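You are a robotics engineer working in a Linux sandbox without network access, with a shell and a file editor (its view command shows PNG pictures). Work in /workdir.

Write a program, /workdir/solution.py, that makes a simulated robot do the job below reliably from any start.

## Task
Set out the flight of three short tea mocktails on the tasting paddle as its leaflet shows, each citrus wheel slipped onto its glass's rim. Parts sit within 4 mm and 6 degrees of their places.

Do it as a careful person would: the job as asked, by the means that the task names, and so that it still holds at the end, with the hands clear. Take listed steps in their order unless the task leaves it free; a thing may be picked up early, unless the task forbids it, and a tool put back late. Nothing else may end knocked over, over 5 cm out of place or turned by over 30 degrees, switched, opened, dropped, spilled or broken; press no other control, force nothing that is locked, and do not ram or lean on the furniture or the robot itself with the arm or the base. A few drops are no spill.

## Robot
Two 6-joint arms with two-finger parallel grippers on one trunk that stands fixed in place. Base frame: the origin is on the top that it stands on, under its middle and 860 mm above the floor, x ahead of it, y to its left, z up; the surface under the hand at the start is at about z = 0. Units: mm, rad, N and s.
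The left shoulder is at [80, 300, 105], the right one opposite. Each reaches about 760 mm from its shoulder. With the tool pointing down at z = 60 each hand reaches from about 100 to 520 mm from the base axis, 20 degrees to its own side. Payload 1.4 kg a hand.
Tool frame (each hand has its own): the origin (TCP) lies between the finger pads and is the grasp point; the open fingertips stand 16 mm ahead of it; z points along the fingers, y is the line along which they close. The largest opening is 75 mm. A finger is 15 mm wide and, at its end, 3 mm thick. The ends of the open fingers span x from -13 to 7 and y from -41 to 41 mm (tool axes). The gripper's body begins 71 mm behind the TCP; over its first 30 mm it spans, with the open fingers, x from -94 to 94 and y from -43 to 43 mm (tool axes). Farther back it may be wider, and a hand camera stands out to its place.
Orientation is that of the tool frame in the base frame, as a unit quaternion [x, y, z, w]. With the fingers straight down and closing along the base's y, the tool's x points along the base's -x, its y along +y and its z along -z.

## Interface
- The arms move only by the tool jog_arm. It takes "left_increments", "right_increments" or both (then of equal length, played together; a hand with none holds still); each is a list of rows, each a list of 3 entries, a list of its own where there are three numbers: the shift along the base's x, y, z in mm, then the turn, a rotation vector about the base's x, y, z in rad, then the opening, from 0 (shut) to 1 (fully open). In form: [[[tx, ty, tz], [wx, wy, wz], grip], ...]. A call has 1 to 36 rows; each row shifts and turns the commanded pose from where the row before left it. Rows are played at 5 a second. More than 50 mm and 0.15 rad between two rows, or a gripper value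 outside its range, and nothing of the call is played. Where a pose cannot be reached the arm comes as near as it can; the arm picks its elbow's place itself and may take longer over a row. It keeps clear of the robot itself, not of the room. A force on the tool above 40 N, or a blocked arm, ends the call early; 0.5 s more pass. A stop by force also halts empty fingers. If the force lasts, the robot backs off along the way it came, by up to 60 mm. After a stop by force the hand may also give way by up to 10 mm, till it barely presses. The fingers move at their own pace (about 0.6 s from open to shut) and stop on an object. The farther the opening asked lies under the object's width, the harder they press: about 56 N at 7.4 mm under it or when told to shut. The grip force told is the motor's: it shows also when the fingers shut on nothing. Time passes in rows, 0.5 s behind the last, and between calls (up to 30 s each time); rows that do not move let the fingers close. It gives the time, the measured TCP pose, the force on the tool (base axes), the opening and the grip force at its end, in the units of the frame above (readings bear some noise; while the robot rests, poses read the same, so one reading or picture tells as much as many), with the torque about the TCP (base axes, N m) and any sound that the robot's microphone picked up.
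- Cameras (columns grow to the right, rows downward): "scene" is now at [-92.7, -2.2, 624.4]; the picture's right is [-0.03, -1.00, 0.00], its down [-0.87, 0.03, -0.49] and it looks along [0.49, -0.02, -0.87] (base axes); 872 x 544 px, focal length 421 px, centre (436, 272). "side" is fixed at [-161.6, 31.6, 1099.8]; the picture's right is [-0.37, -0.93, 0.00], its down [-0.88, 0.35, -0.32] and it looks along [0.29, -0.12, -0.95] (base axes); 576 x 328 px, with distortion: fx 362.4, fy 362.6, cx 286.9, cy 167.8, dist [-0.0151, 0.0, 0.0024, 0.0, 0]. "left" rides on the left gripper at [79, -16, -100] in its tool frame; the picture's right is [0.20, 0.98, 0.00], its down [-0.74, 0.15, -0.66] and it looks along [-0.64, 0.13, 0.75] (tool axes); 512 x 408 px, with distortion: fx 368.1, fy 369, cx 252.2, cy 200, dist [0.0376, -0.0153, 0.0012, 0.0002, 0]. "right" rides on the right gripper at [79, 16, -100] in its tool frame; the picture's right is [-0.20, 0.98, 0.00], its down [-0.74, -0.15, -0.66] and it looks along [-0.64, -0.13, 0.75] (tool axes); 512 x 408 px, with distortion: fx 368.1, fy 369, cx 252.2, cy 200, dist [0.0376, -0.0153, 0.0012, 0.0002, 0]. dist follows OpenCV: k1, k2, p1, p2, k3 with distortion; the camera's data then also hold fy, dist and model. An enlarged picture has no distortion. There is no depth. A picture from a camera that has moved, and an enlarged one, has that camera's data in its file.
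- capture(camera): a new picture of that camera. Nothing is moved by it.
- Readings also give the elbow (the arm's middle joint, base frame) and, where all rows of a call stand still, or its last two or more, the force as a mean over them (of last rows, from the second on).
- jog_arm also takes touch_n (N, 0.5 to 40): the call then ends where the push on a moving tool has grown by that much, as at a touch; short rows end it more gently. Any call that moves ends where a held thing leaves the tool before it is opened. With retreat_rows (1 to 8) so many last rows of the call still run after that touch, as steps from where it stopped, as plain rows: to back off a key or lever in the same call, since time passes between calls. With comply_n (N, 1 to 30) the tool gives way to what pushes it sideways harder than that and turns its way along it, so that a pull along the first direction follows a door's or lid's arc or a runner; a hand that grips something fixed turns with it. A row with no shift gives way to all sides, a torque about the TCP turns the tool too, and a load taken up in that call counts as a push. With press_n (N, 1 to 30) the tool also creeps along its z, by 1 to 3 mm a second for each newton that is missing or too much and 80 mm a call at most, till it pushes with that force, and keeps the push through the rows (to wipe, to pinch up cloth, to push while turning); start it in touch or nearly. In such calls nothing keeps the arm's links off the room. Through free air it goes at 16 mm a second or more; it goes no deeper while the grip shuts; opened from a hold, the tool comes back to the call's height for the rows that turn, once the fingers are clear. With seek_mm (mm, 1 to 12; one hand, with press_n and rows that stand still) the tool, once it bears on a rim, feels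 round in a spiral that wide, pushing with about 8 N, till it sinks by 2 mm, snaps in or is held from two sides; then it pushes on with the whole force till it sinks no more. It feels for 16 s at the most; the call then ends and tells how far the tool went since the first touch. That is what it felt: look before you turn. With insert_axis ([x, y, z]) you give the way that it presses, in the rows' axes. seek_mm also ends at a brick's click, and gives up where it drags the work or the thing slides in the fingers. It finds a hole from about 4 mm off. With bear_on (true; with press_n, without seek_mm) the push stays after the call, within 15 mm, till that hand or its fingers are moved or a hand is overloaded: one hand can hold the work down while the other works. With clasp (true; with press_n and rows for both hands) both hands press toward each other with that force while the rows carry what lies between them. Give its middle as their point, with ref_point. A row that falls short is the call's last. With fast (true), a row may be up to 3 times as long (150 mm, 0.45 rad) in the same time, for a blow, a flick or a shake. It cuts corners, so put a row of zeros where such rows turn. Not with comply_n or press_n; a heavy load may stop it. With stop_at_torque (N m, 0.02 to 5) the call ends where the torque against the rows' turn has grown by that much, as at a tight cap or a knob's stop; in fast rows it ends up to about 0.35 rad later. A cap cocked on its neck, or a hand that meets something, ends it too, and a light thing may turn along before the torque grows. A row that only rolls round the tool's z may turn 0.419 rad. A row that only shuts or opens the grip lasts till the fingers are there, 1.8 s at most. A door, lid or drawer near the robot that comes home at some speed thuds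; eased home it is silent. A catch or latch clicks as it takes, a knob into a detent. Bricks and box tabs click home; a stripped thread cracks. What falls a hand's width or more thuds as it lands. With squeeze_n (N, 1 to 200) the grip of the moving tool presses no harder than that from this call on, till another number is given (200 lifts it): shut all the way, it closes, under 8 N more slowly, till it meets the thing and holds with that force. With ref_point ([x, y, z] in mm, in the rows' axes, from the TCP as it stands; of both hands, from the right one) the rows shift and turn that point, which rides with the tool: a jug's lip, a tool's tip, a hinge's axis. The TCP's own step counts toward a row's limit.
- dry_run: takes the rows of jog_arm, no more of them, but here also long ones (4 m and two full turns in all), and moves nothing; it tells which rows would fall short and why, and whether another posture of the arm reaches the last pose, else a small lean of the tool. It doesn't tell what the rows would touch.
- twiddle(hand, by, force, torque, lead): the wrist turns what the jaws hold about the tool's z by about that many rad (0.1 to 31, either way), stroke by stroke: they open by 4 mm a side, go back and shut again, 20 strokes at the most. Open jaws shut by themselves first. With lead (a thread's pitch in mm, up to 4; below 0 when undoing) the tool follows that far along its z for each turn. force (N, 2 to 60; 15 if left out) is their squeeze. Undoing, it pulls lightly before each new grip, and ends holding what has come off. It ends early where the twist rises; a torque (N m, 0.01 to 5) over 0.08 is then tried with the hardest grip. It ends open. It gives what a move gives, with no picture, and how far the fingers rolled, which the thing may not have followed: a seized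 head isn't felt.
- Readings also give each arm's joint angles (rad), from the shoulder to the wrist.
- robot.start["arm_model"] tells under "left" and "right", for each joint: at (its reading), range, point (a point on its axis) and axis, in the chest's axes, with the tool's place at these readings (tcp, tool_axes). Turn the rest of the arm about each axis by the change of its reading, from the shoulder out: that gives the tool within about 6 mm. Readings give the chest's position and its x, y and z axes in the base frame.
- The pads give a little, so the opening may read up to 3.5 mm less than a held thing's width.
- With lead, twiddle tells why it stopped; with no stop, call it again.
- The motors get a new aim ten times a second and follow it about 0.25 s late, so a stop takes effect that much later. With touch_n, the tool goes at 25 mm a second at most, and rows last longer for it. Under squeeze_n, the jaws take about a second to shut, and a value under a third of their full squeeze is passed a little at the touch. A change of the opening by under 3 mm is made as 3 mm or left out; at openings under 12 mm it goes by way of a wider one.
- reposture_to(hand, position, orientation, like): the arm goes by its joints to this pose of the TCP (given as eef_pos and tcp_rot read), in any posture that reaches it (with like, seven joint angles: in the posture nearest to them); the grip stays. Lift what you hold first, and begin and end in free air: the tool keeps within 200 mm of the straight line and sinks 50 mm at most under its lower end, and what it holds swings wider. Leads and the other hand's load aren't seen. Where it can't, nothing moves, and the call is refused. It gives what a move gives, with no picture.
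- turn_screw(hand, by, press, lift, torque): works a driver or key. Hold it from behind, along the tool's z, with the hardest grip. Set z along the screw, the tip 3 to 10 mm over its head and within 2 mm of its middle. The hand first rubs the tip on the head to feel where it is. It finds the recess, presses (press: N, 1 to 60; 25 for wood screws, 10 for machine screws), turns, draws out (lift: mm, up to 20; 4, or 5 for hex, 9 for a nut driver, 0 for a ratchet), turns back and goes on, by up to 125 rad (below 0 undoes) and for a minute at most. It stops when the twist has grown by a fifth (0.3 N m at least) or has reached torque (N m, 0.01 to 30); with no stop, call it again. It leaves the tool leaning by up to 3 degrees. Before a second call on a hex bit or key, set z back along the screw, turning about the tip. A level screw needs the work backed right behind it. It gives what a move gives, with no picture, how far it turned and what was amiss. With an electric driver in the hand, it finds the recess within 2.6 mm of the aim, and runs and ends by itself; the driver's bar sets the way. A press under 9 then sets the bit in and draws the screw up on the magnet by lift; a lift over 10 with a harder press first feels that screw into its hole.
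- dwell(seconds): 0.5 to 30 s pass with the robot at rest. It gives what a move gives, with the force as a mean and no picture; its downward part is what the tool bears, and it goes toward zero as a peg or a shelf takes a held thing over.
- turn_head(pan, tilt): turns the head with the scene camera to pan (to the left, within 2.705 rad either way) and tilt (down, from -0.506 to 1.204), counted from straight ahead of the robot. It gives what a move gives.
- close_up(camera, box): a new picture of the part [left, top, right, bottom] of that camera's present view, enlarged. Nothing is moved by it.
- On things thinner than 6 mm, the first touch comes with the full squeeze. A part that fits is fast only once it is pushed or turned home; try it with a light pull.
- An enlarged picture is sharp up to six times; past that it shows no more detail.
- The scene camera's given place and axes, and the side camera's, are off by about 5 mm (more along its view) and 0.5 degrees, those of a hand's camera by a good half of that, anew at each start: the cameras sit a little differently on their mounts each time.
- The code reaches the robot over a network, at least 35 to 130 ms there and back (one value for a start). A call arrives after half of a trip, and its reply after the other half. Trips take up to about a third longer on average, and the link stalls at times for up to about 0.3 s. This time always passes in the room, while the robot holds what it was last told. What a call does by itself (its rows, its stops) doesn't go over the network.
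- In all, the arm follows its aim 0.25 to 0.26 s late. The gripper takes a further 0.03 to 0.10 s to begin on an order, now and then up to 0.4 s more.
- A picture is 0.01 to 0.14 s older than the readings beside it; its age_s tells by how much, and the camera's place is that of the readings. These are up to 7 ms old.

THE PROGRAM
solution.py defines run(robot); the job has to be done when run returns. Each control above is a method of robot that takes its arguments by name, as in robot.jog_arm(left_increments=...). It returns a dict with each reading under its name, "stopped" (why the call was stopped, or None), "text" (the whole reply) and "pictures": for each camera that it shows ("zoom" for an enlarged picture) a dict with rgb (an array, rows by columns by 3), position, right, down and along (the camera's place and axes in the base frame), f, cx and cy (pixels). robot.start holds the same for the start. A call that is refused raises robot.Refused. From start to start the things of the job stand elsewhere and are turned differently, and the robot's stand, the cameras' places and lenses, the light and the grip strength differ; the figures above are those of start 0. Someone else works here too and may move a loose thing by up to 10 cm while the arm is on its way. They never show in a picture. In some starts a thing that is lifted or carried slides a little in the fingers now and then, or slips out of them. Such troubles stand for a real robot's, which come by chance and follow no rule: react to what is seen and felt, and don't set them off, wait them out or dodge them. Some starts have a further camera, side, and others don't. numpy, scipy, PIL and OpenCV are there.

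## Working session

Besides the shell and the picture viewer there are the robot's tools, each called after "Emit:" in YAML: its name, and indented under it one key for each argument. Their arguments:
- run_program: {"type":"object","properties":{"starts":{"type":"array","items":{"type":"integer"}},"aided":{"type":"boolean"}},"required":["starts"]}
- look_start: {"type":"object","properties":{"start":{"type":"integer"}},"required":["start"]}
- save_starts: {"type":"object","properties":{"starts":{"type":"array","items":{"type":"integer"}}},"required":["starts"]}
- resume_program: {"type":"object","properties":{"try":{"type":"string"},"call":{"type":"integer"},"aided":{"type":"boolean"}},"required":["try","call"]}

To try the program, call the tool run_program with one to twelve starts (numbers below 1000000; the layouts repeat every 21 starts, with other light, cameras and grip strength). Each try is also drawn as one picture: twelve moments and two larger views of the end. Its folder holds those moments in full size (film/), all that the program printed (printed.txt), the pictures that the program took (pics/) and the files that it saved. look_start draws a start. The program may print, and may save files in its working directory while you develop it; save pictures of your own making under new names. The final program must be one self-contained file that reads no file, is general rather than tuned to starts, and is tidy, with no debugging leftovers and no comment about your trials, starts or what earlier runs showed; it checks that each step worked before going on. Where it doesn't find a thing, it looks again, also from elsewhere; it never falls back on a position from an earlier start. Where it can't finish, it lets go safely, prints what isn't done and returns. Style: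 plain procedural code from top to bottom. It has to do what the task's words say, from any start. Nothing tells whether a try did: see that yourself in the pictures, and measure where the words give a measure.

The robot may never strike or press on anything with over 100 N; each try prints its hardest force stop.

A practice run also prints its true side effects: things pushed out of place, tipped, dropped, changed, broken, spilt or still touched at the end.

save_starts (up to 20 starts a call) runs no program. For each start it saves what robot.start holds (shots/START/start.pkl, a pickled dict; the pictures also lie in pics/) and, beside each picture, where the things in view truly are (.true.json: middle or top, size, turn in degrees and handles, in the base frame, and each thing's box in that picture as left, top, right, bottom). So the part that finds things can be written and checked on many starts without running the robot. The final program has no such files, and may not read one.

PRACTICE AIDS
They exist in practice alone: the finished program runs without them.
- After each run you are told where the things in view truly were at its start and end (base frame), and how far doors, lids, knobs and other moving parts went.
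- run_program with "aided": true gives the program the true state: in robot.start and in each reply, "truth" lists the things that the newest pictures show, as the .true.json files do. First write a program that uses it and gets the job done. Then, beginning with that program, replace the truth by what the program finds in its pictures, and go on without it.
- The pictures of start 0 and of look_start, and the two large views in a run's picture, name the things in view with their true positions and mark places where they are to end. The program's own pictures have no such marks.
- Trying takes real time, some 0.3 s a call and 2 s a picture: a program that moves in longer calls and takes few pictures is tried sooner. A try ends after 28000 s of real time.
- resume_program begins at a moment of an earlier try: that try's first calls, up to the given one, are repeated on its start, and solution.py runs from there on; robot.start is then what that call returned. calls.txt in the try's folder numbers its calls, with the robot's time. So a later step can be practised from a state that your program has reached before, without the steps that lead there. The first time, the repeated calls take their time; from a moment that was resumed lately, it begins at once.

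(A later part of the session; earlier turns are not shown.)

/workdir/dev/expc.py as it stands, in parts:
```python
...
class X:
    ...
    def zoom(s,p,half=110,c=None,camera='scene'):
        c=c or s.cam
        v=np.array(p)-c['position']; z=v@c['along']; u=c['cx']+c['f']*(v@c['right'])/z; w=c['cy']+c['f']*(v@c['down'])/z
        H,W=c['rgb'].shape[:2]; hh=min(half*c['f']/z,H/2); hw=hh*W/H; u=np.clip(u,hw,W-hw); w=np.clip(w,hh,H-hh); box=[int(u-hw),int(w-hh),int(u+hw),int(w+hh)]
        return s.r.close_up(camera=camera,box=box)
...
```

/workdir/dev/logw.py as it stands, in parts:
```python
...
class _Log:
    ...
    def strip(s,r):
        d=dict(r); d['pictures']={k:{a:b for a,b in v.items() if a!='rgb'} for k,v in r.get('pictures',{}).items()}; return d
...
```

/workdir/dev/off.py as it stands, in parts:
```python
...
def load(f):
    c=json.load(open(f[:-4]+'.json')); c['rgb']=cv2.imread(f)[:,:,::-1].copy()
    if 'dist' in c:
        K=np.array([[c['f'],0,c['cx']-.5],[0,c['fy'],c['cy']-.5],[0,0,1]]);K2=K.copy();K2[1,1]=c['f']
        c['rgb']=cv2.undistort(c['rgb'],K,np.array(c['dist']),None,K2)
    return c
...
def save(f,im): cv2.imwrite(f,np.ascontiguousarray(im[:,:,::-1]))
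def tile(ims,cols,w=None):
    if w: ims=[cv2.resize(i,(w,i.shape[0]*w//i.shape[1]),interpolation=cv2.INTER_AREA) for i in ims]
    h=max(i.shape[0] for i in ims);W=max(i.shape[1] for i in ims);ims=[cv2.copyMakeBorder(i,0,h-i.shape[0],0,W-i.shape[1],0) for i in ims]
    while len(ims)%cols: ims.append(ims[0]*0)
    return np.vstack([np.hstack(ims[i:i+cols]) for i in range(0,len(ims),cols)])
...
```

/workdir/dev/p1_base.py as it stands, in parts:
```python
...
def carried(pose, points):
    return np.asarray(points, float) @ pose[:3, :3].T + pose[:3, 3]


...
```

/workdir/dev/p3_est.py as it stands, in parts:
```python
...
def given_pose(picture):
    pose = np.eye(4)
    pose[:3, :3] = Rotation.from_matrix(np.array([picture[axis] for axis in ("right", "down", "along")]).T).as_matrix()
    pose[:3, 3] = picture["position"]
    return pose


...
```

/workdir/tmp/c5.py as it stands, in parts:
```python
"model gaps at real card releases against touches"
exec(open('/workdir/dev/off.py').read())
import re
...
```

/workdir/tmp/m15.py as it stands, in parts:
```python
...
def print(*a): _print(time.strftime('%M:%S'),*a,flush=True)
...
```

Emit:
run_program:
  starts: [20,107,108,110,111,113,115,117,119,123,124,130]

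```text
start 20: the program ran to its end; ended at 1423 s after 1168 calls; force stops 0; side effects: none; picture: runs/033_start20/film.png
truly, at the start (base frame, mm): tasting paddle middle [305.0, -10.0, 9.0], turned -90.0 degrees; small tulip glass middle [119.0, 56.0, 45.0], turned 89.0 degrees; ice ball middle [159.0, -11.0, 15.0], turned -145.0 degrees; orange wheel middle [354.0, -266.0, 27.0], turned -96.0 degrees; red mocktail flask middle [296.0, -409.0, 49.0], turned -31.0 degrees; red name card middle [426.0, 110.0, 26.0], turned -90.0 degrees; small tulip glass middle [316.0, 366.0, 45.0], turned -87.0 degrees; ice ball middle [106.0, 414.0, 15.0], turned 156.0 degrees; lemon wheel middle [238.0, -253.0, 27.0], turned -96.0 degrees; yellow mocktail flask middle [438.0, -274.0, 49.0], turned -170.0 degrees; yellow name card middle [426.0, 34.0, 26.0], turned -90.0 degrees; small tulip glass middle [327.0, 276.0, 45.0], turned 48.0 degrees; ice ball middle [185.0, -87.0, 15.0], turned 8.0 degrees; lime wheel middle [296.0, -259.0, 27.0], turned -96.0 degrees; green mocktail flask middle [199.0, -387.0, 49.0], turned -132.0 degrees; green name card middle [425.0, 186.0, 26.0], turned -90.0 degrees
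truly, at the end (base frame, mm): tasting paddle middle [305.0, -10.0, 9.0], turned -90.0 degrees; small tulip glass middle [288.0, -79.0, 57.0], turned 28.0 degrees; ice ball middle [287.0, -79.0, 39.0], turned -177.0 degrees; orange wheel middle [287.0, 93.0, 98.0], turned -90.0 degrees; red mocktail flask middle [353.0, 119.0, 57.0], turned 59.0 degrees; red name card middle [241.0, 119.0, 28.0], turned -90.0 degrees; small tulip glass middle [288.0, 120.0, 57.0], turned -117.0 degrees; ice ball middle [288.0, 120.0, 39.0], turned 63.0 degrees; lemon wheel middle [287.0, -7.0, 98.0], turned -89.0 degrees; yellow mocktail flask middle [353.0, 21.0, 57.0], turned -140.0 degrees; yellow name card middle [241.0, 20.0, 28.0], turned -90.0 degrees; small tulip glass middle [287.0, 21.0, 57.0], turned 19.0 degrees; ice ball middle [287.0, 21.0, 39.0], turned -51.0 degrees; lime wheel middle [288.0, -107.0, 98.0], turned -90.0 degrees; green mocktail flask middle [353.0, -79.0, 57.0], turned -42.0 degrees; green name card middle [241.0, -79.0, 28.0], turned -90.0 degrees
The flight is set out.

start 107: the program ran to its end; ended at 1711 s after 1190 calls; force stops 0; side effects: none; picture: runs/033_start107/film.png
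truly, at the start (base frame, mm): tasting paddle middle [306.0, -19.0, 9.0], turned -88.0 degrees; small tulip glass middle [378.0, 226.0, 45.0], turned 47.0 degrees; ice ball middle [455.0, 188.0, 15.0], turned 172.0 degrees; orange wheel middle [403.0, -278.0, 27.0], turned -100.0 degrees; red mocktail flask middle [146.0, -229.0, 49.0], turned 105.0 degrees; red name card middle [443.0, -37.0, 26.0], turned -95.0 degrees; small tulip glass middle [304.0, 420.0, 45.0], turned -10.0 degrees; ice ball middle [141.0, 31.0, 15.0], turned 142.0 degrees; lemon wheel middle [289.0, -257.0, 27.0], turned -100.0 degrees; yellow mocktail flask middle [309.0, -420.0, 49.0], turned 121.0 degrees; yellow name card middle [437.0, -112.0, 26.0], turned -95.0 degrees; small tulip glass middle [441.0, 319.0, 45.0], turned 15.0 degrees; ice ball middle [144.0, 89.0, 15.0], turned -17.0 degrees; lime wheel middle [346.0, -267.0, 27.0], turned -100.0 degrees; green mocktail flask middle [157.0, -335.0, 49.0], turned 96.0 degrees; green name card middle [450.0, 39.0, 26.0], turned -95.0 degrees
truly, at the end (base frame, mm): tasting paddle middle [306.0, -19.0, 9.0], turned -88.0 degrees; small tulip glass middle [283.0, 110.0, 57.0], turned 18.0 degrees; ice ball middle [284.0, 110.0, 39.0], turned 113.0 degrees; orange wheel middle [284.0, 83.0, 98.0], turned -87.0 degrees; red mocktail flask middle [349.0, 112.0, 57.0], turned 46.0 degrees; red name card middle [238.0, 109.0, 28.0], turned -88.0 degrees; small tulip glass middle [290.0, -90.0, 57.0], turned -84.0 degrees; ice ball middle [290.0, -90.0, 39.0], turned 81.0 degrees; lemon wheel middle [288.0, -17.0, 98.0], turned -92.0 degrees; yellow mocktail flask middle [352.0, 12.0, 57.0], turned -177.0 degrees; yellow name card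 middle [240.0, 10.0, 28.0], turned -89.0 degrees; small tulip glass middle [287.0, 11.0, 57.0], turned -61.0 degrees; ice ball middle [287.0, 11.0, 39.0], turned 16.0 degrees; lime wheel middle [291.0, -118.0, 98.0], turned -89.0 degrees; green mocktail flask middle [356.0, -88.0, 57.0], turned 127.0 degrees; green name card middle [243.0, -91.0, 28.0], turned -89.0 degrees
Trying again: the lemon wheel is not where it was.
Trying again: the green card is not where it was.
The flight is set out.

start 108: the program ran to its end; ended at 1330 s after 1136 calls; force stops 0; side effects: none; picture: runs/033_start108/film.png
truly, at the start (base frame, mm): tasting paddle middle [319.0, -110.0, 9.0], turned -86.0 degrees; small tulip glass middle [106.0, 100.0, 45.0], turned 123.0 degrees; ice ball middle [392.0, 130.0, 15.0], turned -74.0 degrees; orange wheel middle [351.0, -373.0, 27.0], turned -91.0 degrees; red mocktail flask middle [231.0, -486.0, 49.0], turned -30.0 degrees; red name card middle [446.0, -101.0, 26.0], turned -90.0 degrees; small tulip glass middle [309.0, 144.0, 45.0], turned -130.0 degrees; ice ball middle [301.0, 235.0, 15.0], turned 65.0 degrees; lemon wheel middle [235.0, -370.0, 27.0], turned -91.0 degrees; yellow mocktail flask middle [431.0, -468.0, 49.0], turned 88.0 degrees; yellow name card middle [447.0, -177.0, 26.0], turned -90.0 degrees; small tulip glass middle [431.0, 346.0, 45.0], turned 151.0 degrees; ice ball middle [116.0, -110.0, 15.0], turned 21.0 degrees; lime wheel middle [293.0, -371.0, 27.0], turned -91.0 degrees; green mocktail flask middle [326.0, -469.0, 49.0], turned -122.0 degrees; green name card middle [446.0, -25.0, 26.0], turned -90.0 degrees
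truly, at the end (base frame, mm): tasting paddle middle [319.0, -110.0, 9.0], turned -86.0 degrees; small tulip glass middle [306.0, -182.0, 57.0], turned 37.0 degrees; ice ball middle [292.0, 19.0, 39.0], turned -116.0 degrees; orange wheel middle [295.0, -9.0, 98.0], turned -83.0 degrees; red mocktail flask middle [358.0, 23.0, 57.0], turned 79.0 degrees; red name card middle [246.0, 15.0, 28.0], turned -86.0 degrees; small tulip glass middle [299.0, -81.0, 57.0], turned -141.0 degrees; ice ball middle [299.0, -81.0, 39.0], turned 24.0 degrees; lemon wheel middle [300.0, -109.0, 98.0], turned -85.0 degrees; yellow mocktail flask middle [364.0, -77.0, 57.0], turned 137.0 degrees; yellow name card middle [252.0, -85.0, 28.0], turned -86.0 degrees; small tulip glass middle [292.0, 19.0, 57.0], turned 65.0 degrees; ice ball middle [305.0, -181.0, 39.0], turned -21.0 degrees; lime wheel middle [307.0, -209.0, 98.0], turned -86.0 degrees; green mocktail flask middle [371.0, -176.0, 57.0], turned -73.0 degrees; green name card middle [260.0, -185.0, 28.0], turned -86.0 degrees
The flight is set out.

start 110: the program ran to its end; ended at 1325 s after 1212 calls; force stops 0; side effects: none; picture: runs/033_start110/film.png
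truly, at the start (base frame, mm): tasting paddle middle [263.0, 37.0, 9.0], turned -93.0 degrees; small tulip glass middle [385.0, 305.0, 45.0], turned -116.0 degrees; ice ball middle [293.0, 260.0, 15.0], turned 26.0 degrees; orange wheel middle [400.0, -206.0, 27.0], turned -90.0 degrees; red mocktail flask middle [162.0, -309.0, 49.0], turned 51.0 degrees; red name card middle [438.0, 31.0, 26.0], turned -77.0 degrees; small tulip glass middle [362.0, 459.0, 45.0], turned 32.0 degrees; ice ball middle [125.0, 221.0, 15.0], turned 64.0 degrees; lemon wheel middle [284.0, -206.0, 27.0], turned -90.0 degrees; yellow mocktail flask middle [347.0, -375.0, 49.0], turned 12.0 degrees; yellow name card middle [456.0, -43.0, 26.0], turned -77.0 degrees; small tulip glass middle [84.0, 89.0, 45.0], turned -77.0 degrees; ice ball middle [164.0, 394.0, 15.0], turned 19.0 degrees; lime wheel middle [342.0, -206.0, 27.0], turned -90.0 degrees; green mocktail flask middle [255.0, -303.0, 49.0], turned 157.0 degrees; green name card middle [421.0, 105.0, 26.0], turned -77.0 degrees
truly, at the end (base frame, mm): tasting paddle middle [263.0, 36.0, 9.0], turned -93.0 degrees; small tulip glass middle [242.0, -32.0, 57.0], turned -149.0 degrees; ice ball middle [242.0, -32.0, 39.0], turned -35.0 degrees; orange wheel middle [250.0, 139.0, 98.0], turned -92.0 degrees; red mocktail flask middle [316.0, 163.0, 57.0], turned -42.0 degrees; red name card middle [205.0, 170.0, 28.0], turned -92.0 degrees; small tulip glass middle [247.0, 67.0, 57.0], turned -75.0 degrees; ice ball middle [250.0, 167.0, 39.0], turned 22.0 degrees; lemon wheel middle [246.0, 40.0, 98.0], turned -92.0 degrees; yellow mocktail flask middle [312.0, 64.0, 57.0], turned 69.0 degrees; yellow name card middle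 [199.0, 68.0, 28.0], turned -93.0 degrees; small tulip glass middle [251.0, 167.0, 57.0], turned -10.0 degrees; ice ball middle [246.0, 67.0, 39.0], turned -27.0 degrees; lime wheel middle [238.0, -59.0, 98.0], turned -94.0 degrees; green mocktail flask middle [307.0, -36.0, 57.0], turned -176.0 degrees; green name card middle [194.0, -30.0, 28.0], turned -92.0 degrees
Trying again: the right arm was stopped: right hand out of reach, approached as far as the arm can.
Trying again: the green flask is not where it was.
The flight is set out.

start 111: the program ran to its end; ended at 1490 s after 1180 calls; force stops 0; side effects: none; picture: runs/033_start111/film.png
truly, at the start (base frame, mm): tasting paddle middle [327.0, -15.0, 9.0], turned -95.0 degrees; small tulip glass middle [119.0, -8.0, 45.0], turned 122.0 degrees; ice ball middle [38.0, 162.0, 15.0], turned -33.0 degrees; orange wheel middle [360.0, -272.0, 27.0], turned -89.0 degrees; red mocktail flask middle [146.0, -196.0, 49.0], turned 129.0 degrees; red name card middle [469.0, -44.0, 26.0], turned -90.0 degrees; small tulip glass middle [347.0, 422.0, 45.0], turned 129.0 degrees; ice ball middle [352.0, 317.0, 15.0], turned 79.0 degrees; lemon wheel middle [244.0, -274.0, 27.0], turned -89.0 degrees; yellow mocktail flask middle [385.0, -351.0, 49.0], turned 146.0 degrees; yellow name card middle [468.0, -120.0, 26.0], turned -90.0 degrees; small tulip glass middle [392.0, 241.0, 45.0], turned -91.0 degrees; ice ball middle [92.0, 415.0, 15.0], turned 84.0 degrees; lime wheel middle [302.0, -273.0, 27.0], turned -89.0 degrees; green mocktail flask middle [288.0, -357.0, 49.0], turned -31.0 degrees; green name card middle [469.0, 32.0, 26.0], turned -90.0 degrees
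truly, at the end (base frame, mm): tasting paddle middle [327.0, -15.0, 9.0], turned -95.0 degrees; small tulip glass middle [302.0, -83.0, 57.0], turned 57.0 degrees; ice ball middle [312.0, 17.0, 39.0], turned 0.0 degrees; orange wheel middle [319.0, 89.0, 98.0], turned -92.0 degrees; red mocktail flask middle [387.0, 110.0, 57.0], turned -131.0 degrees; red name card middle [274.0, 120.0, 28.0], turned -95.0 degrees; small tulip glass middle [321.0, 116.0, 57.0], turned 79.0 degrees; ice ball middle [303.0, -84.0, 39.0], turned 15.0 degrees; lemon wheel middle [307.0, -10.0, 98.0], turned -97.0 degrees; yellow mocktail flask middle [377.0, 11.0, 57.0], turned -173.0 degrees; yellow name card middle [265.0, 21.0, 28.0], turned -95.0 degrees; small tulip glass middle [311.0, 17.0, 57.0], turned -95.0 degrees; ice ball middle [321.0, 116.0, 39.0], turned -4.0 degrees; lime wheel middle [301.0, -111.0, 98.0], turned -94.0 degrees; green mocktail flask middle [368.0, -89.0, 57.0], turned 10.0 degrees; green name card middle [257.0, -79.0, 28.0], turned -95.0 degrees
Trying again: the glass 6 is not where it was.
The flight is set out.

start 113: the program ran to its end; ended at 1386 s after 1153 calls; force stops 0; side effects: none; picture: runs/033_start113/film.png
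truly, at the start (base frame, mm): tasting paddle middle [331.0, -111.0, 9.0], turned -91.0 degrees; small tulip glass middle [447.0, 134.0, 45.0], turned -141.0 degrees; ice ball middle [86.0, -13.0, 15.0], turned 3.0 degrees; orange wheel middle [389.0, -399.0, 27.0], turned -83.0 degrees; red mocktail flask middle [164.0, -189.0, 49.0], turned 81.0 degrees; red name card middle [456.0, -163.0, 26.0], turned -91.0 degrees; small tulip glass middle [331.0, 316.0, 45.0], turned 88.0 degrees; ice ball middle [343.0, 249.0, 15.0], turned 146.0 degrees; lemon wheel middle [274.0, -414.0, 27.0], turned -83.0 degrees; yellow mocktail flask middle [201.0, -494.0, 49.0], turned -119.0 degrees; yellow name card middle [454.0, -239.0, 26.0], turned -91.0 degrees; small tulip glass middle [413.0, 262.0, 45.0], turned 170.0 degrees; ice ball middle [208.0, -70.0, 15.0], turned -111.0 degrees; lime wheel middle [331.0, -407.0, 27.0], turned -83.0 degrees; green mocktail flask middle [355.0, -528.0, 49.0], turned -2.0 degrees; green name card middle [458.0, -87.0, 26.0], turned -91.0 degrees
truly, at the end (base frame, mm): tasting paddle middle [331.0, -111.0, 9.0], turned -91.0 degrees; small tulip glass middle [312.0, -180.0, 57.0], turned -171.0 degrees; ice ball middle [316.0, 18.0, 39.0], turned 107.0 degrees; orange wheel middle [316.0, -9.0, 98.0], turned -96.0 degrees; red mocktail flask middle [382.0, 18.0, 57.0], turned 106.0 degrees; red name card middle [270.0, 20.0, 28.0], turned -91.0 degrees; small tulip glass middle [317.0, 19.0, 57.0], turned 71.0 degrees; ice ball middle [314.0, -80.0, 39.0], turned 99.0 degrees; lemon wheel middle [313.0, -108.0, 98.0], turned -90.0 degrees; yellow mocktail flask middle [380.0, -82.0, 57.0], turned -31.0 degrees; yellow name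 card middle [268.0, -79.0, 28.0], turned -91.0 degrees; small tulip glass middle [314.0, -80.0, 57.0], turned 124.0 degrees; ice ball middle [312.0, -179.0, 39.0], turned 171.0 degrees; lime wheel middle [311.0, -208.0, 98.0], turned -92.0 degrees; green mocktail flask middle [377.0, -182.0, 57.0], turned 56.0 degrees; green name card middle [265.0, -179.0, 28.0], turned -91.0 degrees
The flight is set out.

start 115: the program ran to its end; ended at 1224 s after 1117 calls; force stops 0; side effects: none; picture: runs/033_start115/film.png
truly, at the start (base frame, mm): tasting paddle middle [305.0, -110.0, 9.0], turned -90.0 degrees; small tulip glass middle [133.0, 145.0, 45.0], turned 39.0 degrees; ice ball middle [151.0, -17.0, 15.0], turned 13.0 degrees; orange wheel middle [412.0, -360.0, 27.0], turned -87.0 degrees; red mocktail flask middle [241.0, -464.0, 49.0], turned 105.0 degrees; red name card middle [424.0, -110.0, 26.0], turned -94.0 degrees; small tulip glass middle [261.0, 350.0, 45.0], turned 163.0 degrees; ice ball middle [464.0, 138.0, 15.0], turned 126.0 degrees; lemon wheel middle [297.0, -366.0, 27.0], turned -87.0 degrees; yellow mocktail flask middle [349.0, -483.0, 49.0], turned 132.0 degrees; yellow name card middle [419.0, -185.0, 26.0], turned -94.0 degrees; small tulip glass middle [315.0, 192.0, 45.0], turned 37.0 degrees; ice ball middle [405.0, 128.0, 15.0], turned 133.0 degrees; lime wheel middle [354.0, -363.0, 27.0], turned -87.0 degrees; green mocktail flask middle [94.0, -137.0, 49.0], turned -16.0 degrees; green name card middle [429.0, -34.0, 26.0], turned -94.0 degrees
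truly, at the end (base frame, mm): tasting paddle middle [305.0, -110.0, 9.0], turned -90.0 degrees; small tulip glass middle [287.0, -179.0, 57.0], turned -36.0 degrees; ice ball middle [287.0, -178.0, 39.0], turned -33.0 degrees; orange wheel middle [287.0, -7.0, 98.0], turned -91.0 degrees; red mocktail flask middle [353.0, 19.0, 57.0], turned -149.0 degrees; red name card middle [241.0, 19.0, 28.0], turned -90.0 degrees; small tulip glass middle [287.0, -79.0, 57.0], turned 103.0 degrees; ice ball middle [288.0, 22.0, 39.0], turned 141.0 degrees; lemon wheel middle [287.0, -107.0, 98.0], turned -88.0 degrees; yellow mocktail flask middle [353.0, -80.0, 57.0], turned -170.0 degrees; yellow name card middle [240.0, -79.0, 28.0], turned -90.0 degrees; small tulip glass middle [288.0, 21.0, 57.0], turned 22.0 degrees; ice ball middle [288.0, -80.0, 39.0], turned 89.0 degrees; lime wheel middle [287.0, -207.0, 98.0], turned -91.0 degrees; green mocktail flask middle [353.0, -180.0, 57.0], turned -46.0 degrees; green name card middle [241.0, -179.0, 28.0], turned -90.0 degrees
The flight is set out.

start 117: the program ran to its end; ended at 1526 s after 1152 calls; force stops 0; side effects: none; picture: runs/033_start117/film.png
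truly, at the start (base frame, mm): tasting paddle middle [304.0, -24.0, 9.0], turned -88.0 degrees; small tulip glass middle [150.0, 141.0, 45.0], turned -6.0 degrees; ice ball middle [450.0, 262.0, 15.0], turned 42.0 degrees; orange wheel middle [345.0, -264.0, 27.0], turned -90.0 degrees; red mocktail flask middle [432.0, -393.0, 49.0], turned 60.0 degrees; red name card middle [434.0, 23.0, 26.0], turned -93.0 degrees; small tulip glass middle [380.0, 426.0, 45.0], turned -93.0 degrees; ice ball middle [154.0, 23.0, 15.0], turned 135.0 degrees; lemon wheel middle [229.0, -265.0, 27.0], turned -90.0 degrees; yellow mocktail flask middle [442.0, -233.0, 49.0], turned 61.0 degrees; yellow name card middle [430.0, -53.0, 26.0], turned -93.0 degrees; small tulip glass middle [360.0, 300.0, 45.0], turned 23.0 degrees; ice ball middle [125.0, 217.0, 15.0], turned 81.0 degrees; lime wheel middle [287.0, -264.0, 27.0], turned -90.0 degrees; green mocktail flask middle [367.0, -356.0, 49.0], turned 80.0 degrees; green name card middle [438.0, 99.0, 26.0], turned -93.0 degrees
truly, at the end (base frame, mm): tasting paddle middle [304.0, -24.0, 9.0], turned -88.0 degrees; small tulip glass middle [288.0, -94.0, 57.0], turned -49.0 degrees; ice ball middle [287.0, 4.0, 39.0], turned -15.0 degrees; orange wheel middle [283.0, 79.0, 98.0], turned -87.0 degrees; red mocktail flask middle [348.0, 107.0, 57.0], turned 106.0 degrees; red name card middle [237.0, 103.0, 28.0], turned -88.0 degrees; small tulip glass middle [282.0, 107.0, 57.0], turned -136.0 degrees; ice ball middle [289.0, -94.0, 39.0], turned 78.0 degrees; lemon wheel middle [287.0, -21.0, 98.0], turned -88.0 degrees; yellow mocktail flask middle [352.0, 8.0, 57.0], turned 94.0 degrees; yellow name card middle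 [240.0, 5.0, 28.0], turned -89.0 degrees; small tulip glass middle [286.0, 6.0, 57.0], turned -19.0 degrees; ice ball middle [282.0, 107.0, 39.0], turned 53.0 degrees; lime wheel middle [289.0, -122.0, 98.0], turned -87.0 degrees; green mocktail flask middle [354.0, -92.0, 57.0], turned 127.0 degrees; green name card middle [242.0, -95.0, 28.0], turned -89.0 degrees
The flight is set out.

start 119: the program ran to its end; ended at 1491 s after 1400 calls; force stops 0; side effects: none; picture: runs/033_start119/film.png
truly, at the start (base frame, mm): tasting paddle middle [289.0, -104.0, 9.0], turned 81.0 degrees; small tulip glass middle [224.0, 359.0, 45.0], turned -101.0 degrees; ice ball middle [101.0, 171.0, 15.0], turned 4.0 degrees; orange wheel middle [296.0, -363.0, 27.0], turned -83.0 degrees; red mocktail flask middle [436.0, -309.0, 49.0], turned -124.0 degrees; red name card middle [447.0, -54.0, 26.0], turned -85.0 degrees; small tulip glass middle [403.0, 310.0, 45.0], turned -177.0 degrees; ice ball middle [129.0, -113.0, 15.0], turned -49.0 degrees; lemon wheel middle [181.0, -377.0, 27.0], turned -83.0 degrees; yellow mocktail flask middle [302.0, -496.0, 49.0], turned -14.0 degrees; yellow name card middle [453.0, -130.0, 26.0], turned -85.0 degrees; small tulip glass middle [456.0, 204.0, 45.0], turned 57.0 degrees; ice ball middle [367.0, 171.0, 15.0], turned -9.0 degrees; lime wheel middle [238.0, -370.0, 27.0], turned -83.0 degrees; green mocktail flask middle [231.0, -516.0, 49.0], turned -45.0 degrees; green name card middle [440.0, 22.0, 26.0], turned -85.0 degrees
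truly, at the end (base frame, mm): tasting paddle middle [289.0, -104.0, 9.0], turned 81.0 degrees; small tulip glass middle [318.0, -38.0, 57.0], turned 160.0 degrees; ice ball middle [319.0, -40.0, 39.0], turned 2.0 degrees; orange wheel middle [292.0, -207.0, 98.0], turned -102.0 degrees; red mocktail flask middle [222.0, -224.0, 57.0], turned -117.0 degrees; red name card middle [332.0, -243.0, 28.0], turned 81.0 degrees; small tulip glass middle [303.0, -137.0, 57.0], turned 99.0 degrees; ice ball middle [287.0, -236.0, 39.0], turned -101.0 degrees; lemon wheel middle [307.0, -109.0, 98.0], turned -97.0 degrees; yellow mocktail flask middle [237.0, -125.0, 57.0], turned 52.0 degrees; yellow name card middle [347.0, -143.0, 28.0], turned 81.0 degrees; small tulip glass middle [287.0, -234.0, 57.0], turned -28.0 degrees; ice ball middle [294.0, -135.0, 39.0], turned -5.0 degrees; lime wheel middle [323.0, -11.0, 98.0], turned 81.0 degrees; green mocktail flask middle [252.0, -26.0, 57.0], turned 81.0 degrees; green name card middle [364.0, -44.0, 28.0], turned -99.0 degrees
Trying again: the glass 6 did not go in.
Trying again: the glass 6 has slid in the fingers.
The red card does not sit right; setting it again.
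The yellow card does not sit right; setting it again.
Trying again: the yellow card did not go in.
The flight is set out.

start 123: the program ran to its end; ended at 1280 s after 1146 calls; force stops 0; side effects: none; picture: runs/033_start123/film.png
truly, at the start (base frame, mm): tasting paddle middle [320.0, 74.0, 9.0], turned -94.0 degrees; small tulip glass middle [330.0, 412.0, 45.0], turned 88.0 degrees; ice ball middle [234.0, 516.0, 15.0], turned -169.0 degrees; orange wheel middle [314.0, -183.0, 27.0], turned -84.0 degrees; red mocktail flask middle [445.0, -203.0, 49.0], turned -145.0 degrees; red name card middle [458.0, 124.0, 26.0], turned -85.0 degrees; small tulip glass middle [314.0, 525.0, 45.0], turned 41.0 degrees; ice ball middle [133.0, 372.0, 15.0], turned 155.0 degrees; lemon wheel middle [198.0, -195.0, 27.0], turned -84.0 degrees; yellow mocktail flask middle [235.0, -337.0, 49.0], turned -172.0 degrees; yellow name card middle [464.0, 48.0, 26.0], turned -85.0 degrees; small tulip glass middle [96.0, 146.0, 45.0], turned -99.0 degrees; ice ball middle [174.0, 131.0, 15.0], turned 62.0 degrees; lime wheel middle [256.0, -189.0, 27.0], turned -84.0 degrees; green mocktail flask middle [103.0, 12.0, 49.0], turned 61.0 degrees; green name card middle [451.0, 200.0, 26.0], turned -85.0 degrees
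truly, at the end (base frame, mm): tasting paddle middle [320.0, 74.0, 9.0], turned -94.0 degrees; small tulip glass middle [304.0, 105.0, 57.0], turned 54.0 degrees; ice ball middle [305.0, 106.0, 39.0], turned 100.0 degrees; orange wheel middle [311.0, 177.0, 98.0], turned 89.0 degrees; red mocktail flask middle [377.0, 202.0, 57.0], turned -117.0 degrees; red name card middle [264.0, 208.0, 28.0], turned -94.0 degrees; small tulip glass middle [298.0, 6.0, 57.0], turned -37.0 degrees; ice ball middle [311.0, 205.0, 39.0], turned 53.0 degrees; lemon wheel middle [303.0, 78.0, 98.0], turned -94.0 degrees; yellow mocktail flask middle [369.0, 101.0, 57.0], turned -69.0 degrees; yellow name card middle [258.0, 109.0, 28.0], turned -94.0 degrees; small tulip glass middle [311.0, 205.0, 57.0], turned -57.0 degrees; ice ball middle [298.0, 5.0, 39.0], turned 88.0 degrees; lime wheel middle [296.0, -22.0, 98.0], turned -93.0 degrees; green mocktail flask middle [364.0, 2.0, 57.0], turned 103.0 degrees; green name card middle [251.0, 9.0, 28.0], turned -93.0 degrees
The flight is set out.

start 124: the program ran to its end; ended at 1321 s after 1155 calls; force stops 0; side effects: none; picture: runs/033_start124/film.png
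truly, at the start (base frame, mm): tasting paddle middle [315.0, 88.0, 9.0], turned -91.0 degrees; small tulip glass middle [346.0, 548.0, 45.0], turned -91.0 degrees; ice ball middle [367.0, 316.0, 15.0], turned -52.0 degrees; orange wheel middle [324.0, -146.0, 27.0], turned -82.0 degrees; red mocktail flask middle [441.0, -327.0, 49.0], turned 153.0 degrees; red name card middle [454.0, 163.0, 26.0], turned -101.0 degrees; small tulip glass middle [144.0, 484.0, 45.0], turned 70.0 degrees; ice ball middle [118.0, 79.0, 15.0], turned 144.0 degrees; lemon wheel middle [209.0, -162.0, 27.0], turned -82.0 degrees; yellow mocktail flask middle [282.0, -264.0, 49.0], turned 43.0 degrees; yellow name card middle [440.0, 89.0, 26.0], turned -101.0 degrees; small tulip glass middle [339.0, 426.0, 45.0], turned 137.0 degrees; ice ball middle [111.0, 135.0, 15.0], turned 12.0 degrees; lime wheel middle [266.0, -154.0, 27.0], turned -82.0 degrees; green mocktail flask middle [279.0, -335.0, 49.0], turned 76.0 degrees; green name card middle [469.0, 238.0, 26.0], turned -101.0 degrees
truly, at the end (base frame, mm): tasting paddle middle [315.0, 88.0, 9.0], turned -91.0 degrees; small tulip glass middle [297.0, 119.0, 57.0], turned -153.0 degrees; ice ball middle [298.0, 220.0, 39.0], turned -86.0 degrees; orange wheel middle [298.0, 192.0, 98.0], turned -91.0 degrees; red mocktail flask middle [365.0, 218.0, 57.0], turned -179.0 degrees; red name card middle [253.0, 220.0, 28.0], turned -91.0 degrees; small tulip glass middle [296.0, 19.0, 57.0], turned -21.0 degrees; ice ball middle [296.0, 20.0, 39.0], turned 159.0 degrees; lemon wheel middle [295.0, 91.0, 98.0], turned -92.0 degrees; yellow mocktail flask middle [363.0, 118.0, 57.0], turned 118.0 degrees; yellow name card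 middle [251.0, 120.0, 28.0], turned -91.0 degrees; small tulip glass middle [299.0, 219.0, 57.0], turned 105.0 degrees; ice ball middle [296.0, 119.0, 39.0], turned 42.0 degrees; lime wheel middle [296.0, -9.0, 98.0], turned -92.0 degrees; green mocktail flask middle [361.0, 18.0, 57.0], turned 120.0 degrees; green name card middle [248.0, 20.0, 28.0], turned -91.0 degrees
The flight is set out.

start 130: the program ran to its end; ended at 1394 s after 1227 calls; force stops 0; side effects: none; picture: runs/033_start130/film.png
truly, at the start (base frame, mm): tasting paddle middle [325.0, 94.0, 9.0], turned -94.0 degrees; small tulip glass middle [340.0, 538.0, 45.0], turned 80.0 degrees; ice ball middle [147.0, 429.0, 15.0], turned 83.0 degrees; orange wheel middle [376.0, -222.0, 27.0], turned -112.0 degrees; red mocktail flask middle [161.0, -88.0, 49.0], turned -161.0 degrees; red name card middle [452.0, 151.0, 26.0], turned -91.0 degrees; small tulip glass middle [446.0, 472.0, 45.0], turned 67.0 degrees; ice ball middle [144.0, 133.0, 15.0], turned -141.0 degrees; lemon wheel middle [269.0, -178.0, 27.0], turned -112.0 degrees; yellow mocktail flask middle [222.0, -306.0, 49.0], turned 146.0 degrees; yellow name card middle [451.0, 75.0, 26.0], turned -91.0 degrees; small tulip glass middle [466.0, 358.0, 45.0], turned 27.0 degrees; ice ball middle [390.0, 342.0, 15.0], turned -116.0 degrees; lime wheel middle [323.0, -200.0, 27.0], turned -112.0 degrees; green mocktail flask middle [319.0, -310.0, 49.0], turned -142.0 degrees; green name card middle [454.0, 227.0, 26.0], turned -91.0 degrees
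truly, at the end (base frame, mm): tasting paddle middle [325.0, 94.0, 9.0], turned -94.0 degrees; small tulip glass middle [302.0, 26.0, 57.0], turned 2.0 degrees; ice ball middle [315.0, 224.0, 39.0], turned -12.0 degrees; orange wheel middle [314.0, 197.0, 98.0], turned 89.0 degrees; red mocktail flask middle [381.0, 220.0, 57.0], turned -104.0 degrees; red name card middle [269.0, 228.0, 28.0], turned -94.0 degrees; small tulip glass middle [316.0, 224.0, 57.0], turned 33.0 degrees; ice ball middle [303.0, 26.0, 39.0], turned -115.0 degrees; lemon wheel middle [308.0, 97.0, 98.0], turned -93.0 degrees; yellow mocktail flask middle [374.0, 120.0, 57.0], turned -127.0 degrees; yellow name card middle [263.0, 129.0, 28.0], turned -94.0 degrees; small tulip glass middle [309.0, 124.0, 57.0], turned 8.0 degrees; ice ball middle [308.0, 124.0, 39.0], turned -149.0 degrees; lime wheel middle [300.0, -2.0, 98.0], turned -95.0 degrees; green mocktail flask middle [367.0, 20.0, 57.0], turned -116.0 degrees; green name card middle [256.0, 29.0, 28.0], turned -94.0 degrees
The ball 16 cannot be made out on its place, nor anywhere else.
The green card does not sit right; setting it again.
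The flight is set out.
```

```bash
cd /workdir; ls runs/033_start119 runs/033_start119/film
```

```text
runs/033_start119:
calls.txt
film
film.png
pics
printed.txt
solution.py

runs/033_start119/film:
00_0s.png
01_72s.png
02_122s.png
03_170s.png
04_240s.png
05_334s.png
06_520s.png
07_731s.png
08_959s.png
09_1121s.png
10_1310s.png
11_1491s.png
```

View /workdir/runs/033_start119/film.png

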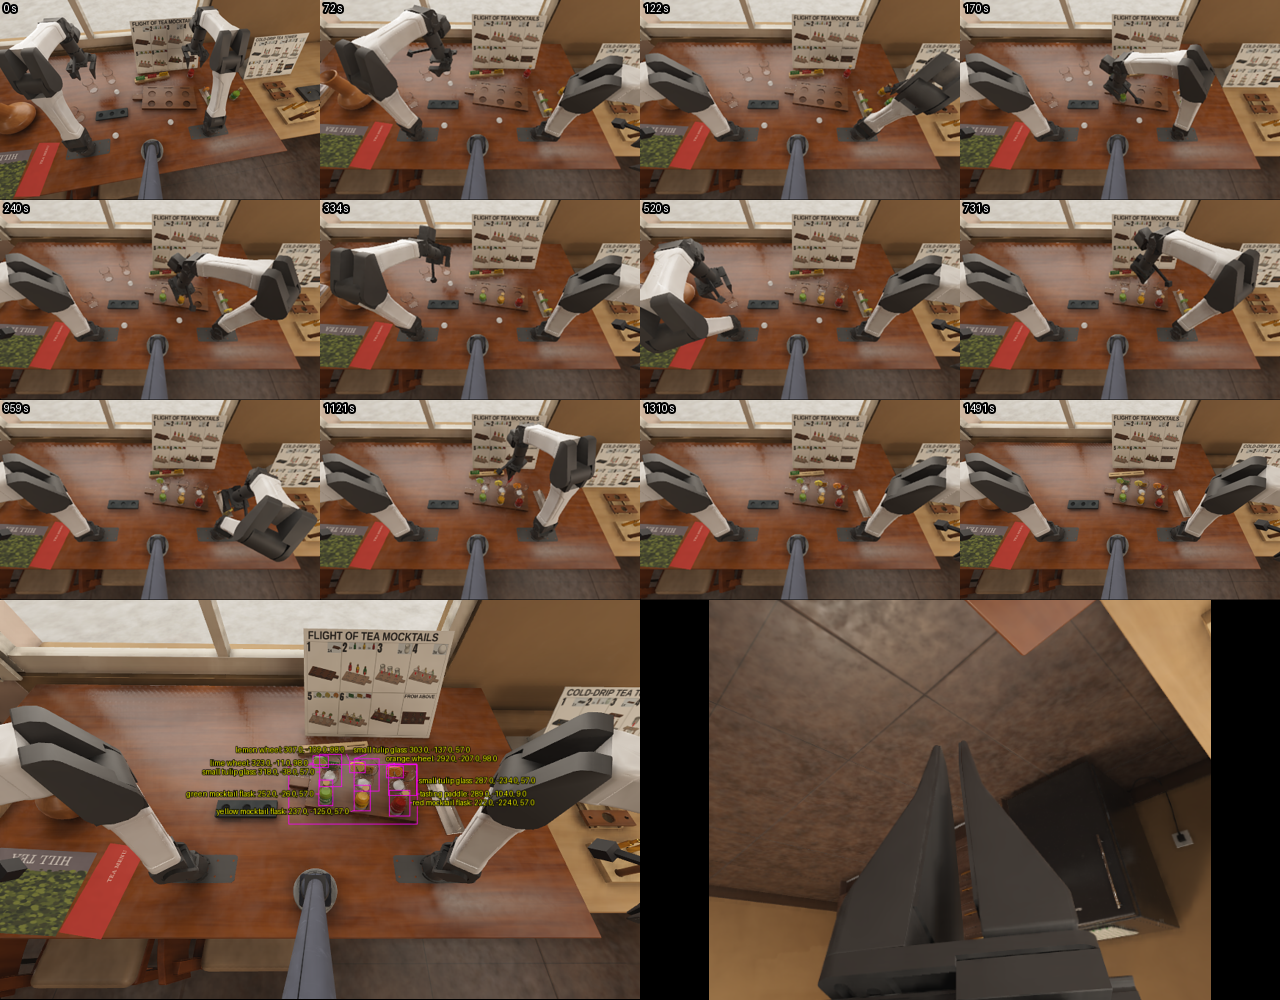

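```bash
cd /workdir; cat > tmp/ends033.txt <<'EOF'
20|305 -10 -90|288 -79 288 120 287 21|287 -79 288 120 287 21|287 93 -90 287 -7 -89 288 -107 -90|353 119 353 21 353 -79|241 119 -90 241 20 -90 241 -79 -90
107|306 -19 -88|283 110 290 -90 287 11|284 110 290 -90 287 11|284 83 -87 288 -17 -92 291 -118 -89|349 112 352 12 356 -88|238 109 -88 240 10 -89 243 -91 -89
108|319 -110 -86|306 -182 299 -81 292 19|292 19 299 -81 305 -181|295 -9 -83 300 -109 -85 307 -209 -86|358 23 364 -77 371 -176|246 15 -86 252 -85 -86 260 -185 -86
110|263 36 -93|242 -32 247 67 251 167|242 -32 250 167 246 67|250 139 -92 246 40 -92 238 -59 -94|316 163 312 64 307 -36|205 170 -92 199 68 -93 194 -30 -92
111|327 -15 -95|302 -83 321 116 311 17|312 17 303 -84 321 116|319 89 -92 307 -10 -97 301 -111 -94|387 110 377 11 368 -89|274 120 -95 265 21 -95 257 -79 -95
113|331 -111 -91|312 -180 317 19 314 -80|316 18 314 -80 312 -179|316 -9 -96 313 -108 -90 311 -208 -92|382 18 380 -82 377 -182|270 20 -91 268 -79 -91 265 -179 -91
115|305 -110 -90|287 -179 287 -79 288 21|287 -178 288 22 288 -80|287 -7 -91 287 -107 -88 287 -207 -91|353 19 353 -80 353 -180|241 19 -90 240 -79 -90 241 -179 -90
117|304 -24 -88|288 -94 282 107 286 6|287 4 289 -94 282 107|283 79 -87 287 -21 -88 289 -122 -87|348 107 352 8 354 -92|237 103 -88 240 5 -89 242 -95 -89
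119|289 -104 81|318 -38 303 -137 287 -234|319 -40 287 -236 294 -135|292 -207 -102 307 -109 -97 323 -11 81|222 -224 237 -125 252 -26|332 -243 81 347 -143 81 364 -44 -99
123|320 74 -94|304 105 298 6 311 205|305 106 311 205 298 5|311 177 89 303 78 -94 296 -22 -93|377 202 369 101 364 2|264 208 -94 258 109 -94 251 9 -93
124|315 88 -91|297 119 296 19 299 219|298 220 296 20 296 119|298 192 -91 295 91 -92 296 -9 -92|365 218 363 118 361 18|253 220 -91 251 120 -91 248 20 -91
130|325 94 -94|302 26 316 224 309 124|315 224 303 26 308 124|314 197 89 308 97 -93 300 -2 -95|381 220 374 120 367 20|269 228 -94 263 129 -94 256 29 -94
EOF
cat > tmp/ends.py <<'EOF'
import sys,numpy as np
for l in open(sys.argv[1]):
    s,*f=l.strip().split('|');p,g,b,w,fl,c=[np.array(x.split(),float) for x in f];g,b,fl=[a.reshape(3,2) for a in (g,b,fl)];w,c=w.reshape(3,3),c.reshape(3,3)
    a=np.radians(p[2]);R=np.array([[np.cos(a),-np.sin(a)],[np.sin(a),np.cos(a)]]);loc=lambda q:(q[:,:2]-p[:2])@R+(30,0)
    srt=lambda q:q[np.argsort(q[:,0])];C=np.array([-100,0,100.]);d=lambda q,dx,y:np.hypot(q[:,0]-C-dx,q[:,1]-y)
    yaw=lambda q:(q[:,2]-p[2]+90)%180-90;F=lambda v:' '.join('%.0f'%x for x in v)
    print(s.rjust(3),'| flask',F(d(loc(fl),0,48.7)),'| glass',F(d(srt(loc(g)),0,-17.7)),'| ball',F(np.linalg.norm(srt(loc(b))-srt(loc(g)),axis=1)),'| wheel',F(np.linalg.norm(loc(w)-srt(loc(g))-(27.5,0),axis=1)),'yaw',F(yaw(w)),'| card',F(d(loc(c),0,-63.9)),'side',' '.join('%+.1f'%x for x in loc(c)[:,1]+63.9),'yaw',F(yaw(c)))
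EOF
python3 tmp/ends.py tmp/ends033.txt
```

```text
 20 | flask 1 1 1 | glass 1 1 1 | ball 0 0 1 | wheel 1 0 0 yaw 0 1 0 | card 1 0 1 side -0.1 -0.1 -0.1 yaw 0 0 0
107 | flask 1 2 1 | glass 1 1 1 | ball 1 0 0 | wheel 0 1 1 yaw 1 -4 -1 | card 1 2 2 side +0.4 -1.0 -1.6 yaw 0 -1 -1
108 | flask 1 2 2 | glass 1 0 1 | ball 0 0 1 | wheel 1 1 1 yaw 3 1 0 | card 0 1 1 side -0.2 -1.2 -0.2 yaw 0 0 0
110 | flask 2 1 1 | glass 1 0 1 | ball 1 1 0 | wheel 1 1 3 yaw 1 1 -1 | card 1 2 2 side -1.0 -1.7 -1.6 yaw 1 0 1
111 | flask 0 1 1 | glass 0 1 1 | ball 0 1 1 | wheel 1 2 2 yaw 3 -2 1 | card 1 1 0 side -0.7 -1.0 -0.3 yaw 0 0 0
113 | flask 0 0 1 | glass 1 1 1 | ball 1 0 1 | wheel 1 1 1 yaw -5 1 -1 | card 1 1 1 side +0.6 +0.4 -0.9 yaw 0 0 0
115 | flask 1 1 1 | glass 1 1 1 | ball 1 1 1 | wheel 1 0 0 yaw -1 2 -1 | card 1 1 1 side -0.1 -1.1 -0.1 yaw 0 0 0
117 | flask 1 0 1 | glass 2 1 1 | ball 0 2 1 | wheel 1 0 1 yaw 1 0 1 | card 2 2 1 side +1.4 +1.0 -0.5 yaw 0 -1 -1
119 | flask 2 1 1 | glass 1 1 1 | ball 2 9 2 | wheel 1 1 1 yaw -3 2 0 | card 1 1 1 side -0.3 +0.5 -0.8 yaw 0 0 0
123 | flask 2 2 1 | glass 0 0 1 | ball 0 1 1 | wheel 2 1 1 yaw 3 0 1 | card 1 1 1 side -1.3 -0.4 -0.4 yaw 0 0 1
124 | flask 1 1 2 | glass 1 1 1 | ball 1 1 1 | wheel 1 2 1 yaw 0 -1 -1 | card 1 1 2 side -0.4 -0.6 -1.9 yaw 0 0 0
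130 | flask 2 2 2 | glass 1 1 1 | ball 1 1 1 | wheel 0 1 1 yaw 3 1 -1 | card 1 1 1 side -1.3 -0.4 -0.4 yaw 0 0 0
```

```bash
cd /workdir; export OMP_NUM_THREADS=1 OPENBLAS_NUM_THREADS=1; head -3 runs/033_start119/calls.txt; ls runs/033_start119/pics | wc -l; ls runs/033_start119/pics | tail -4; grep -n "squeeze_n\|stopped" runs/033_start119/calls.txt | tail -12 | cut -c1-150; cat > tmp/c7.py <<'EOF'
"estimated against true card lean after release"
import glob,re,pickle,numpy as np
rows=[]
for d in sorted(glob.glob('/workdir/runs/02[3-9]_*')+glob.glob('/workdir/runs/032_*')):
    try: txt=open(d+'/log.txt').read()
    except Exception: continue
    for m in re.finditer(r'(?:.*card .*tilt (\d+)/[\d.]+\n)\[(\d+)\]\s+sits (\w+) card (\w+) \[([^\]]*)\]',txt):
        v=np.array(m[5].split(),float)
        if len(v)==6: rows.append((int(m[1]),np.hypot(v[3],v[5]),v[2],m[4],d[-11:]+m[3][0]+m[2]))
print(len(rows))
for t in sorted(set(r[0] for r in rows)):
    e=sorted(r[1] for r in rows if r[0]==t)
    print('true',t,'n',len(e),' '.join('%.1f'%x for x in e[-22:]))
print([(r[0],round(r[1],1),r[2],r[4]) for r in rows if r[0]>4])
EOF
python3 tmp/c7.py | cut -c1-900
```

```text
1 1.2 s turn_head
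2 1.3 s capture
3 8.5 s jog_arm
660
990_zoom.json
990_zoom.png
991_zoom.json
991_zoom.png
383
true 0 n 339 1.8 1.8 1.8 1.9 1.9 2.0 2.1 2.3 2.3 2.3 2.3 2.3 2.3 2.4 2.4 2.6 2.6 2.6 2.7 3.1 3.9 11.3
true 3 n 12 1.8 1.9 2.5 2.5 2.6 2.8 2.8 2.8 2.9 2.9 3.0 4.0
true 4 n 17 2.5 2.6 2.6 2.8 2.9 3.1 3.2 3.2 3.3 3.3 3.3 3.3 4.0 4.1 4.1 4.2 4.2
true 5 n 5 4.0 4.5 4.5 4.8 5.3
true 6 n 4 2.7 4.6 5.2 5.6
true 7 n 6 3.1 3.9 4.1 4.1 4.6 6.0
[(7, np.float64(4.1), np.float64(0.3), '023_start14r958'), (6, np.float64(5.6), np.float64(-1.1), '023_start14y1030'), (7, np.float64(4.1), np.float64(0.4), '023_start14r1189'), (5, np.float64(4.8), np.float64(-0.1), '026_start33y1184'), (6, np.float64(5.2), np.float64(-1.1), '026_start35r996'), (5, np.float64(4.0), np.float64(-2.9), '026_start40g1024'), (5, np.float64(4.5), np.float64(-0.9), '028_start53y1166'), (5, np.float64(5.3), np.float64(-1.2), '028_start54g1049'), (7, np.float64(6.0), np.float64(-0.7), '028_start56r1013'), (6, np.float64(2.7), np.float64(1.7), '028_start56r1080'), (5, np.float64(4.5), np.float64(-1.5), '028_start56y1200'), (7, np.float64(3.1), np.float64(1.6), '028_start56r1458'), (7, np.float64(3.9), np.float64(0.1), '029_start70r1575'), (7, np.float64(4.6), np.float64(-0.0), '029_start77r959'), (6, np.float64(4.6), np.float64(-0.2), '032_start84r1015')]
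```

```bash
cd /workdir; export OMP_NUM_THREADS=1 OPENBLAS_NUM_THREADS=1; cat > tmp/v119.py <<'EOF'
exec(open('/workdir/dev/off.py').read())
d='/workdir/runs/033_start119';fs=sorted(glob.glob(d+'/pics/*zoom.png'),key=lambda f:int(os.path.basename(f).split('_')[0]));ims=[];names=[]
for f in fs:
    n=int(os.path.basename(f).split('_')[0]);c=json.load(open(f[:-4]+'.json'))
    if c['position'][2]<550 or c['position'][0]>0: continue
    P=given_pose(c);q=carried(inv(P),(303,-137,50));u=np.array([c['cx'],c['cy']])+c['f']*q[:2]/q[2];r=c['f']*60/q[2]
    im=cv2.imread(f)[:,:,::-1]
    if c['f']<900 or (u<r*.5).any() or (u>np.array(im.shape[1::-1])-r*.5).any(): continue
    M=np.array([[64/r,0,64-u[0]*64/r],[0,64/r,64-u[1]*64/r]]);k=cv2.warpAffine(np.ascontiguousarray(im),M,(128,128),flags=cv2.INTER_AREA)
    cv2.putText(k,str(n),(2,12),0,.45,(255,255,0),1);ims.append(k);names.append(n)
print(names[-75:]);save('/workdir/tmp/v.png',tile(ims[-70:],10))
EOF
python3 tmp/v119.py; tail -1 runs/033_start119/calls.txt
```

```text
[588, 611, 623, 656, 670, 690, 701, 737, 746, 766, 778, 781, 782, 783, 784, 785, 786, 787, 788, 789, 907, 919, 935, 946, 981, 991, 1008, 1019, 1023, 1054, 1071, 1077, 1080, 1087, 1096, 1108, 1112, 1141, 1154, 1166, 1178, 1182, 1212, 1226, 1229, 1241, 1252, 1260, 1292, 1302, 1316, 1334, 1345, 1353, 1365, 1369, 1399, 1412, 1418, 1428, 1439, 1442, 1443, 1444, 1445, 1446, 1447, 1448, 1449, 1450, 1452, 1453, 1454, 1455, 1456]
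1400 1490.8 s close_up
```

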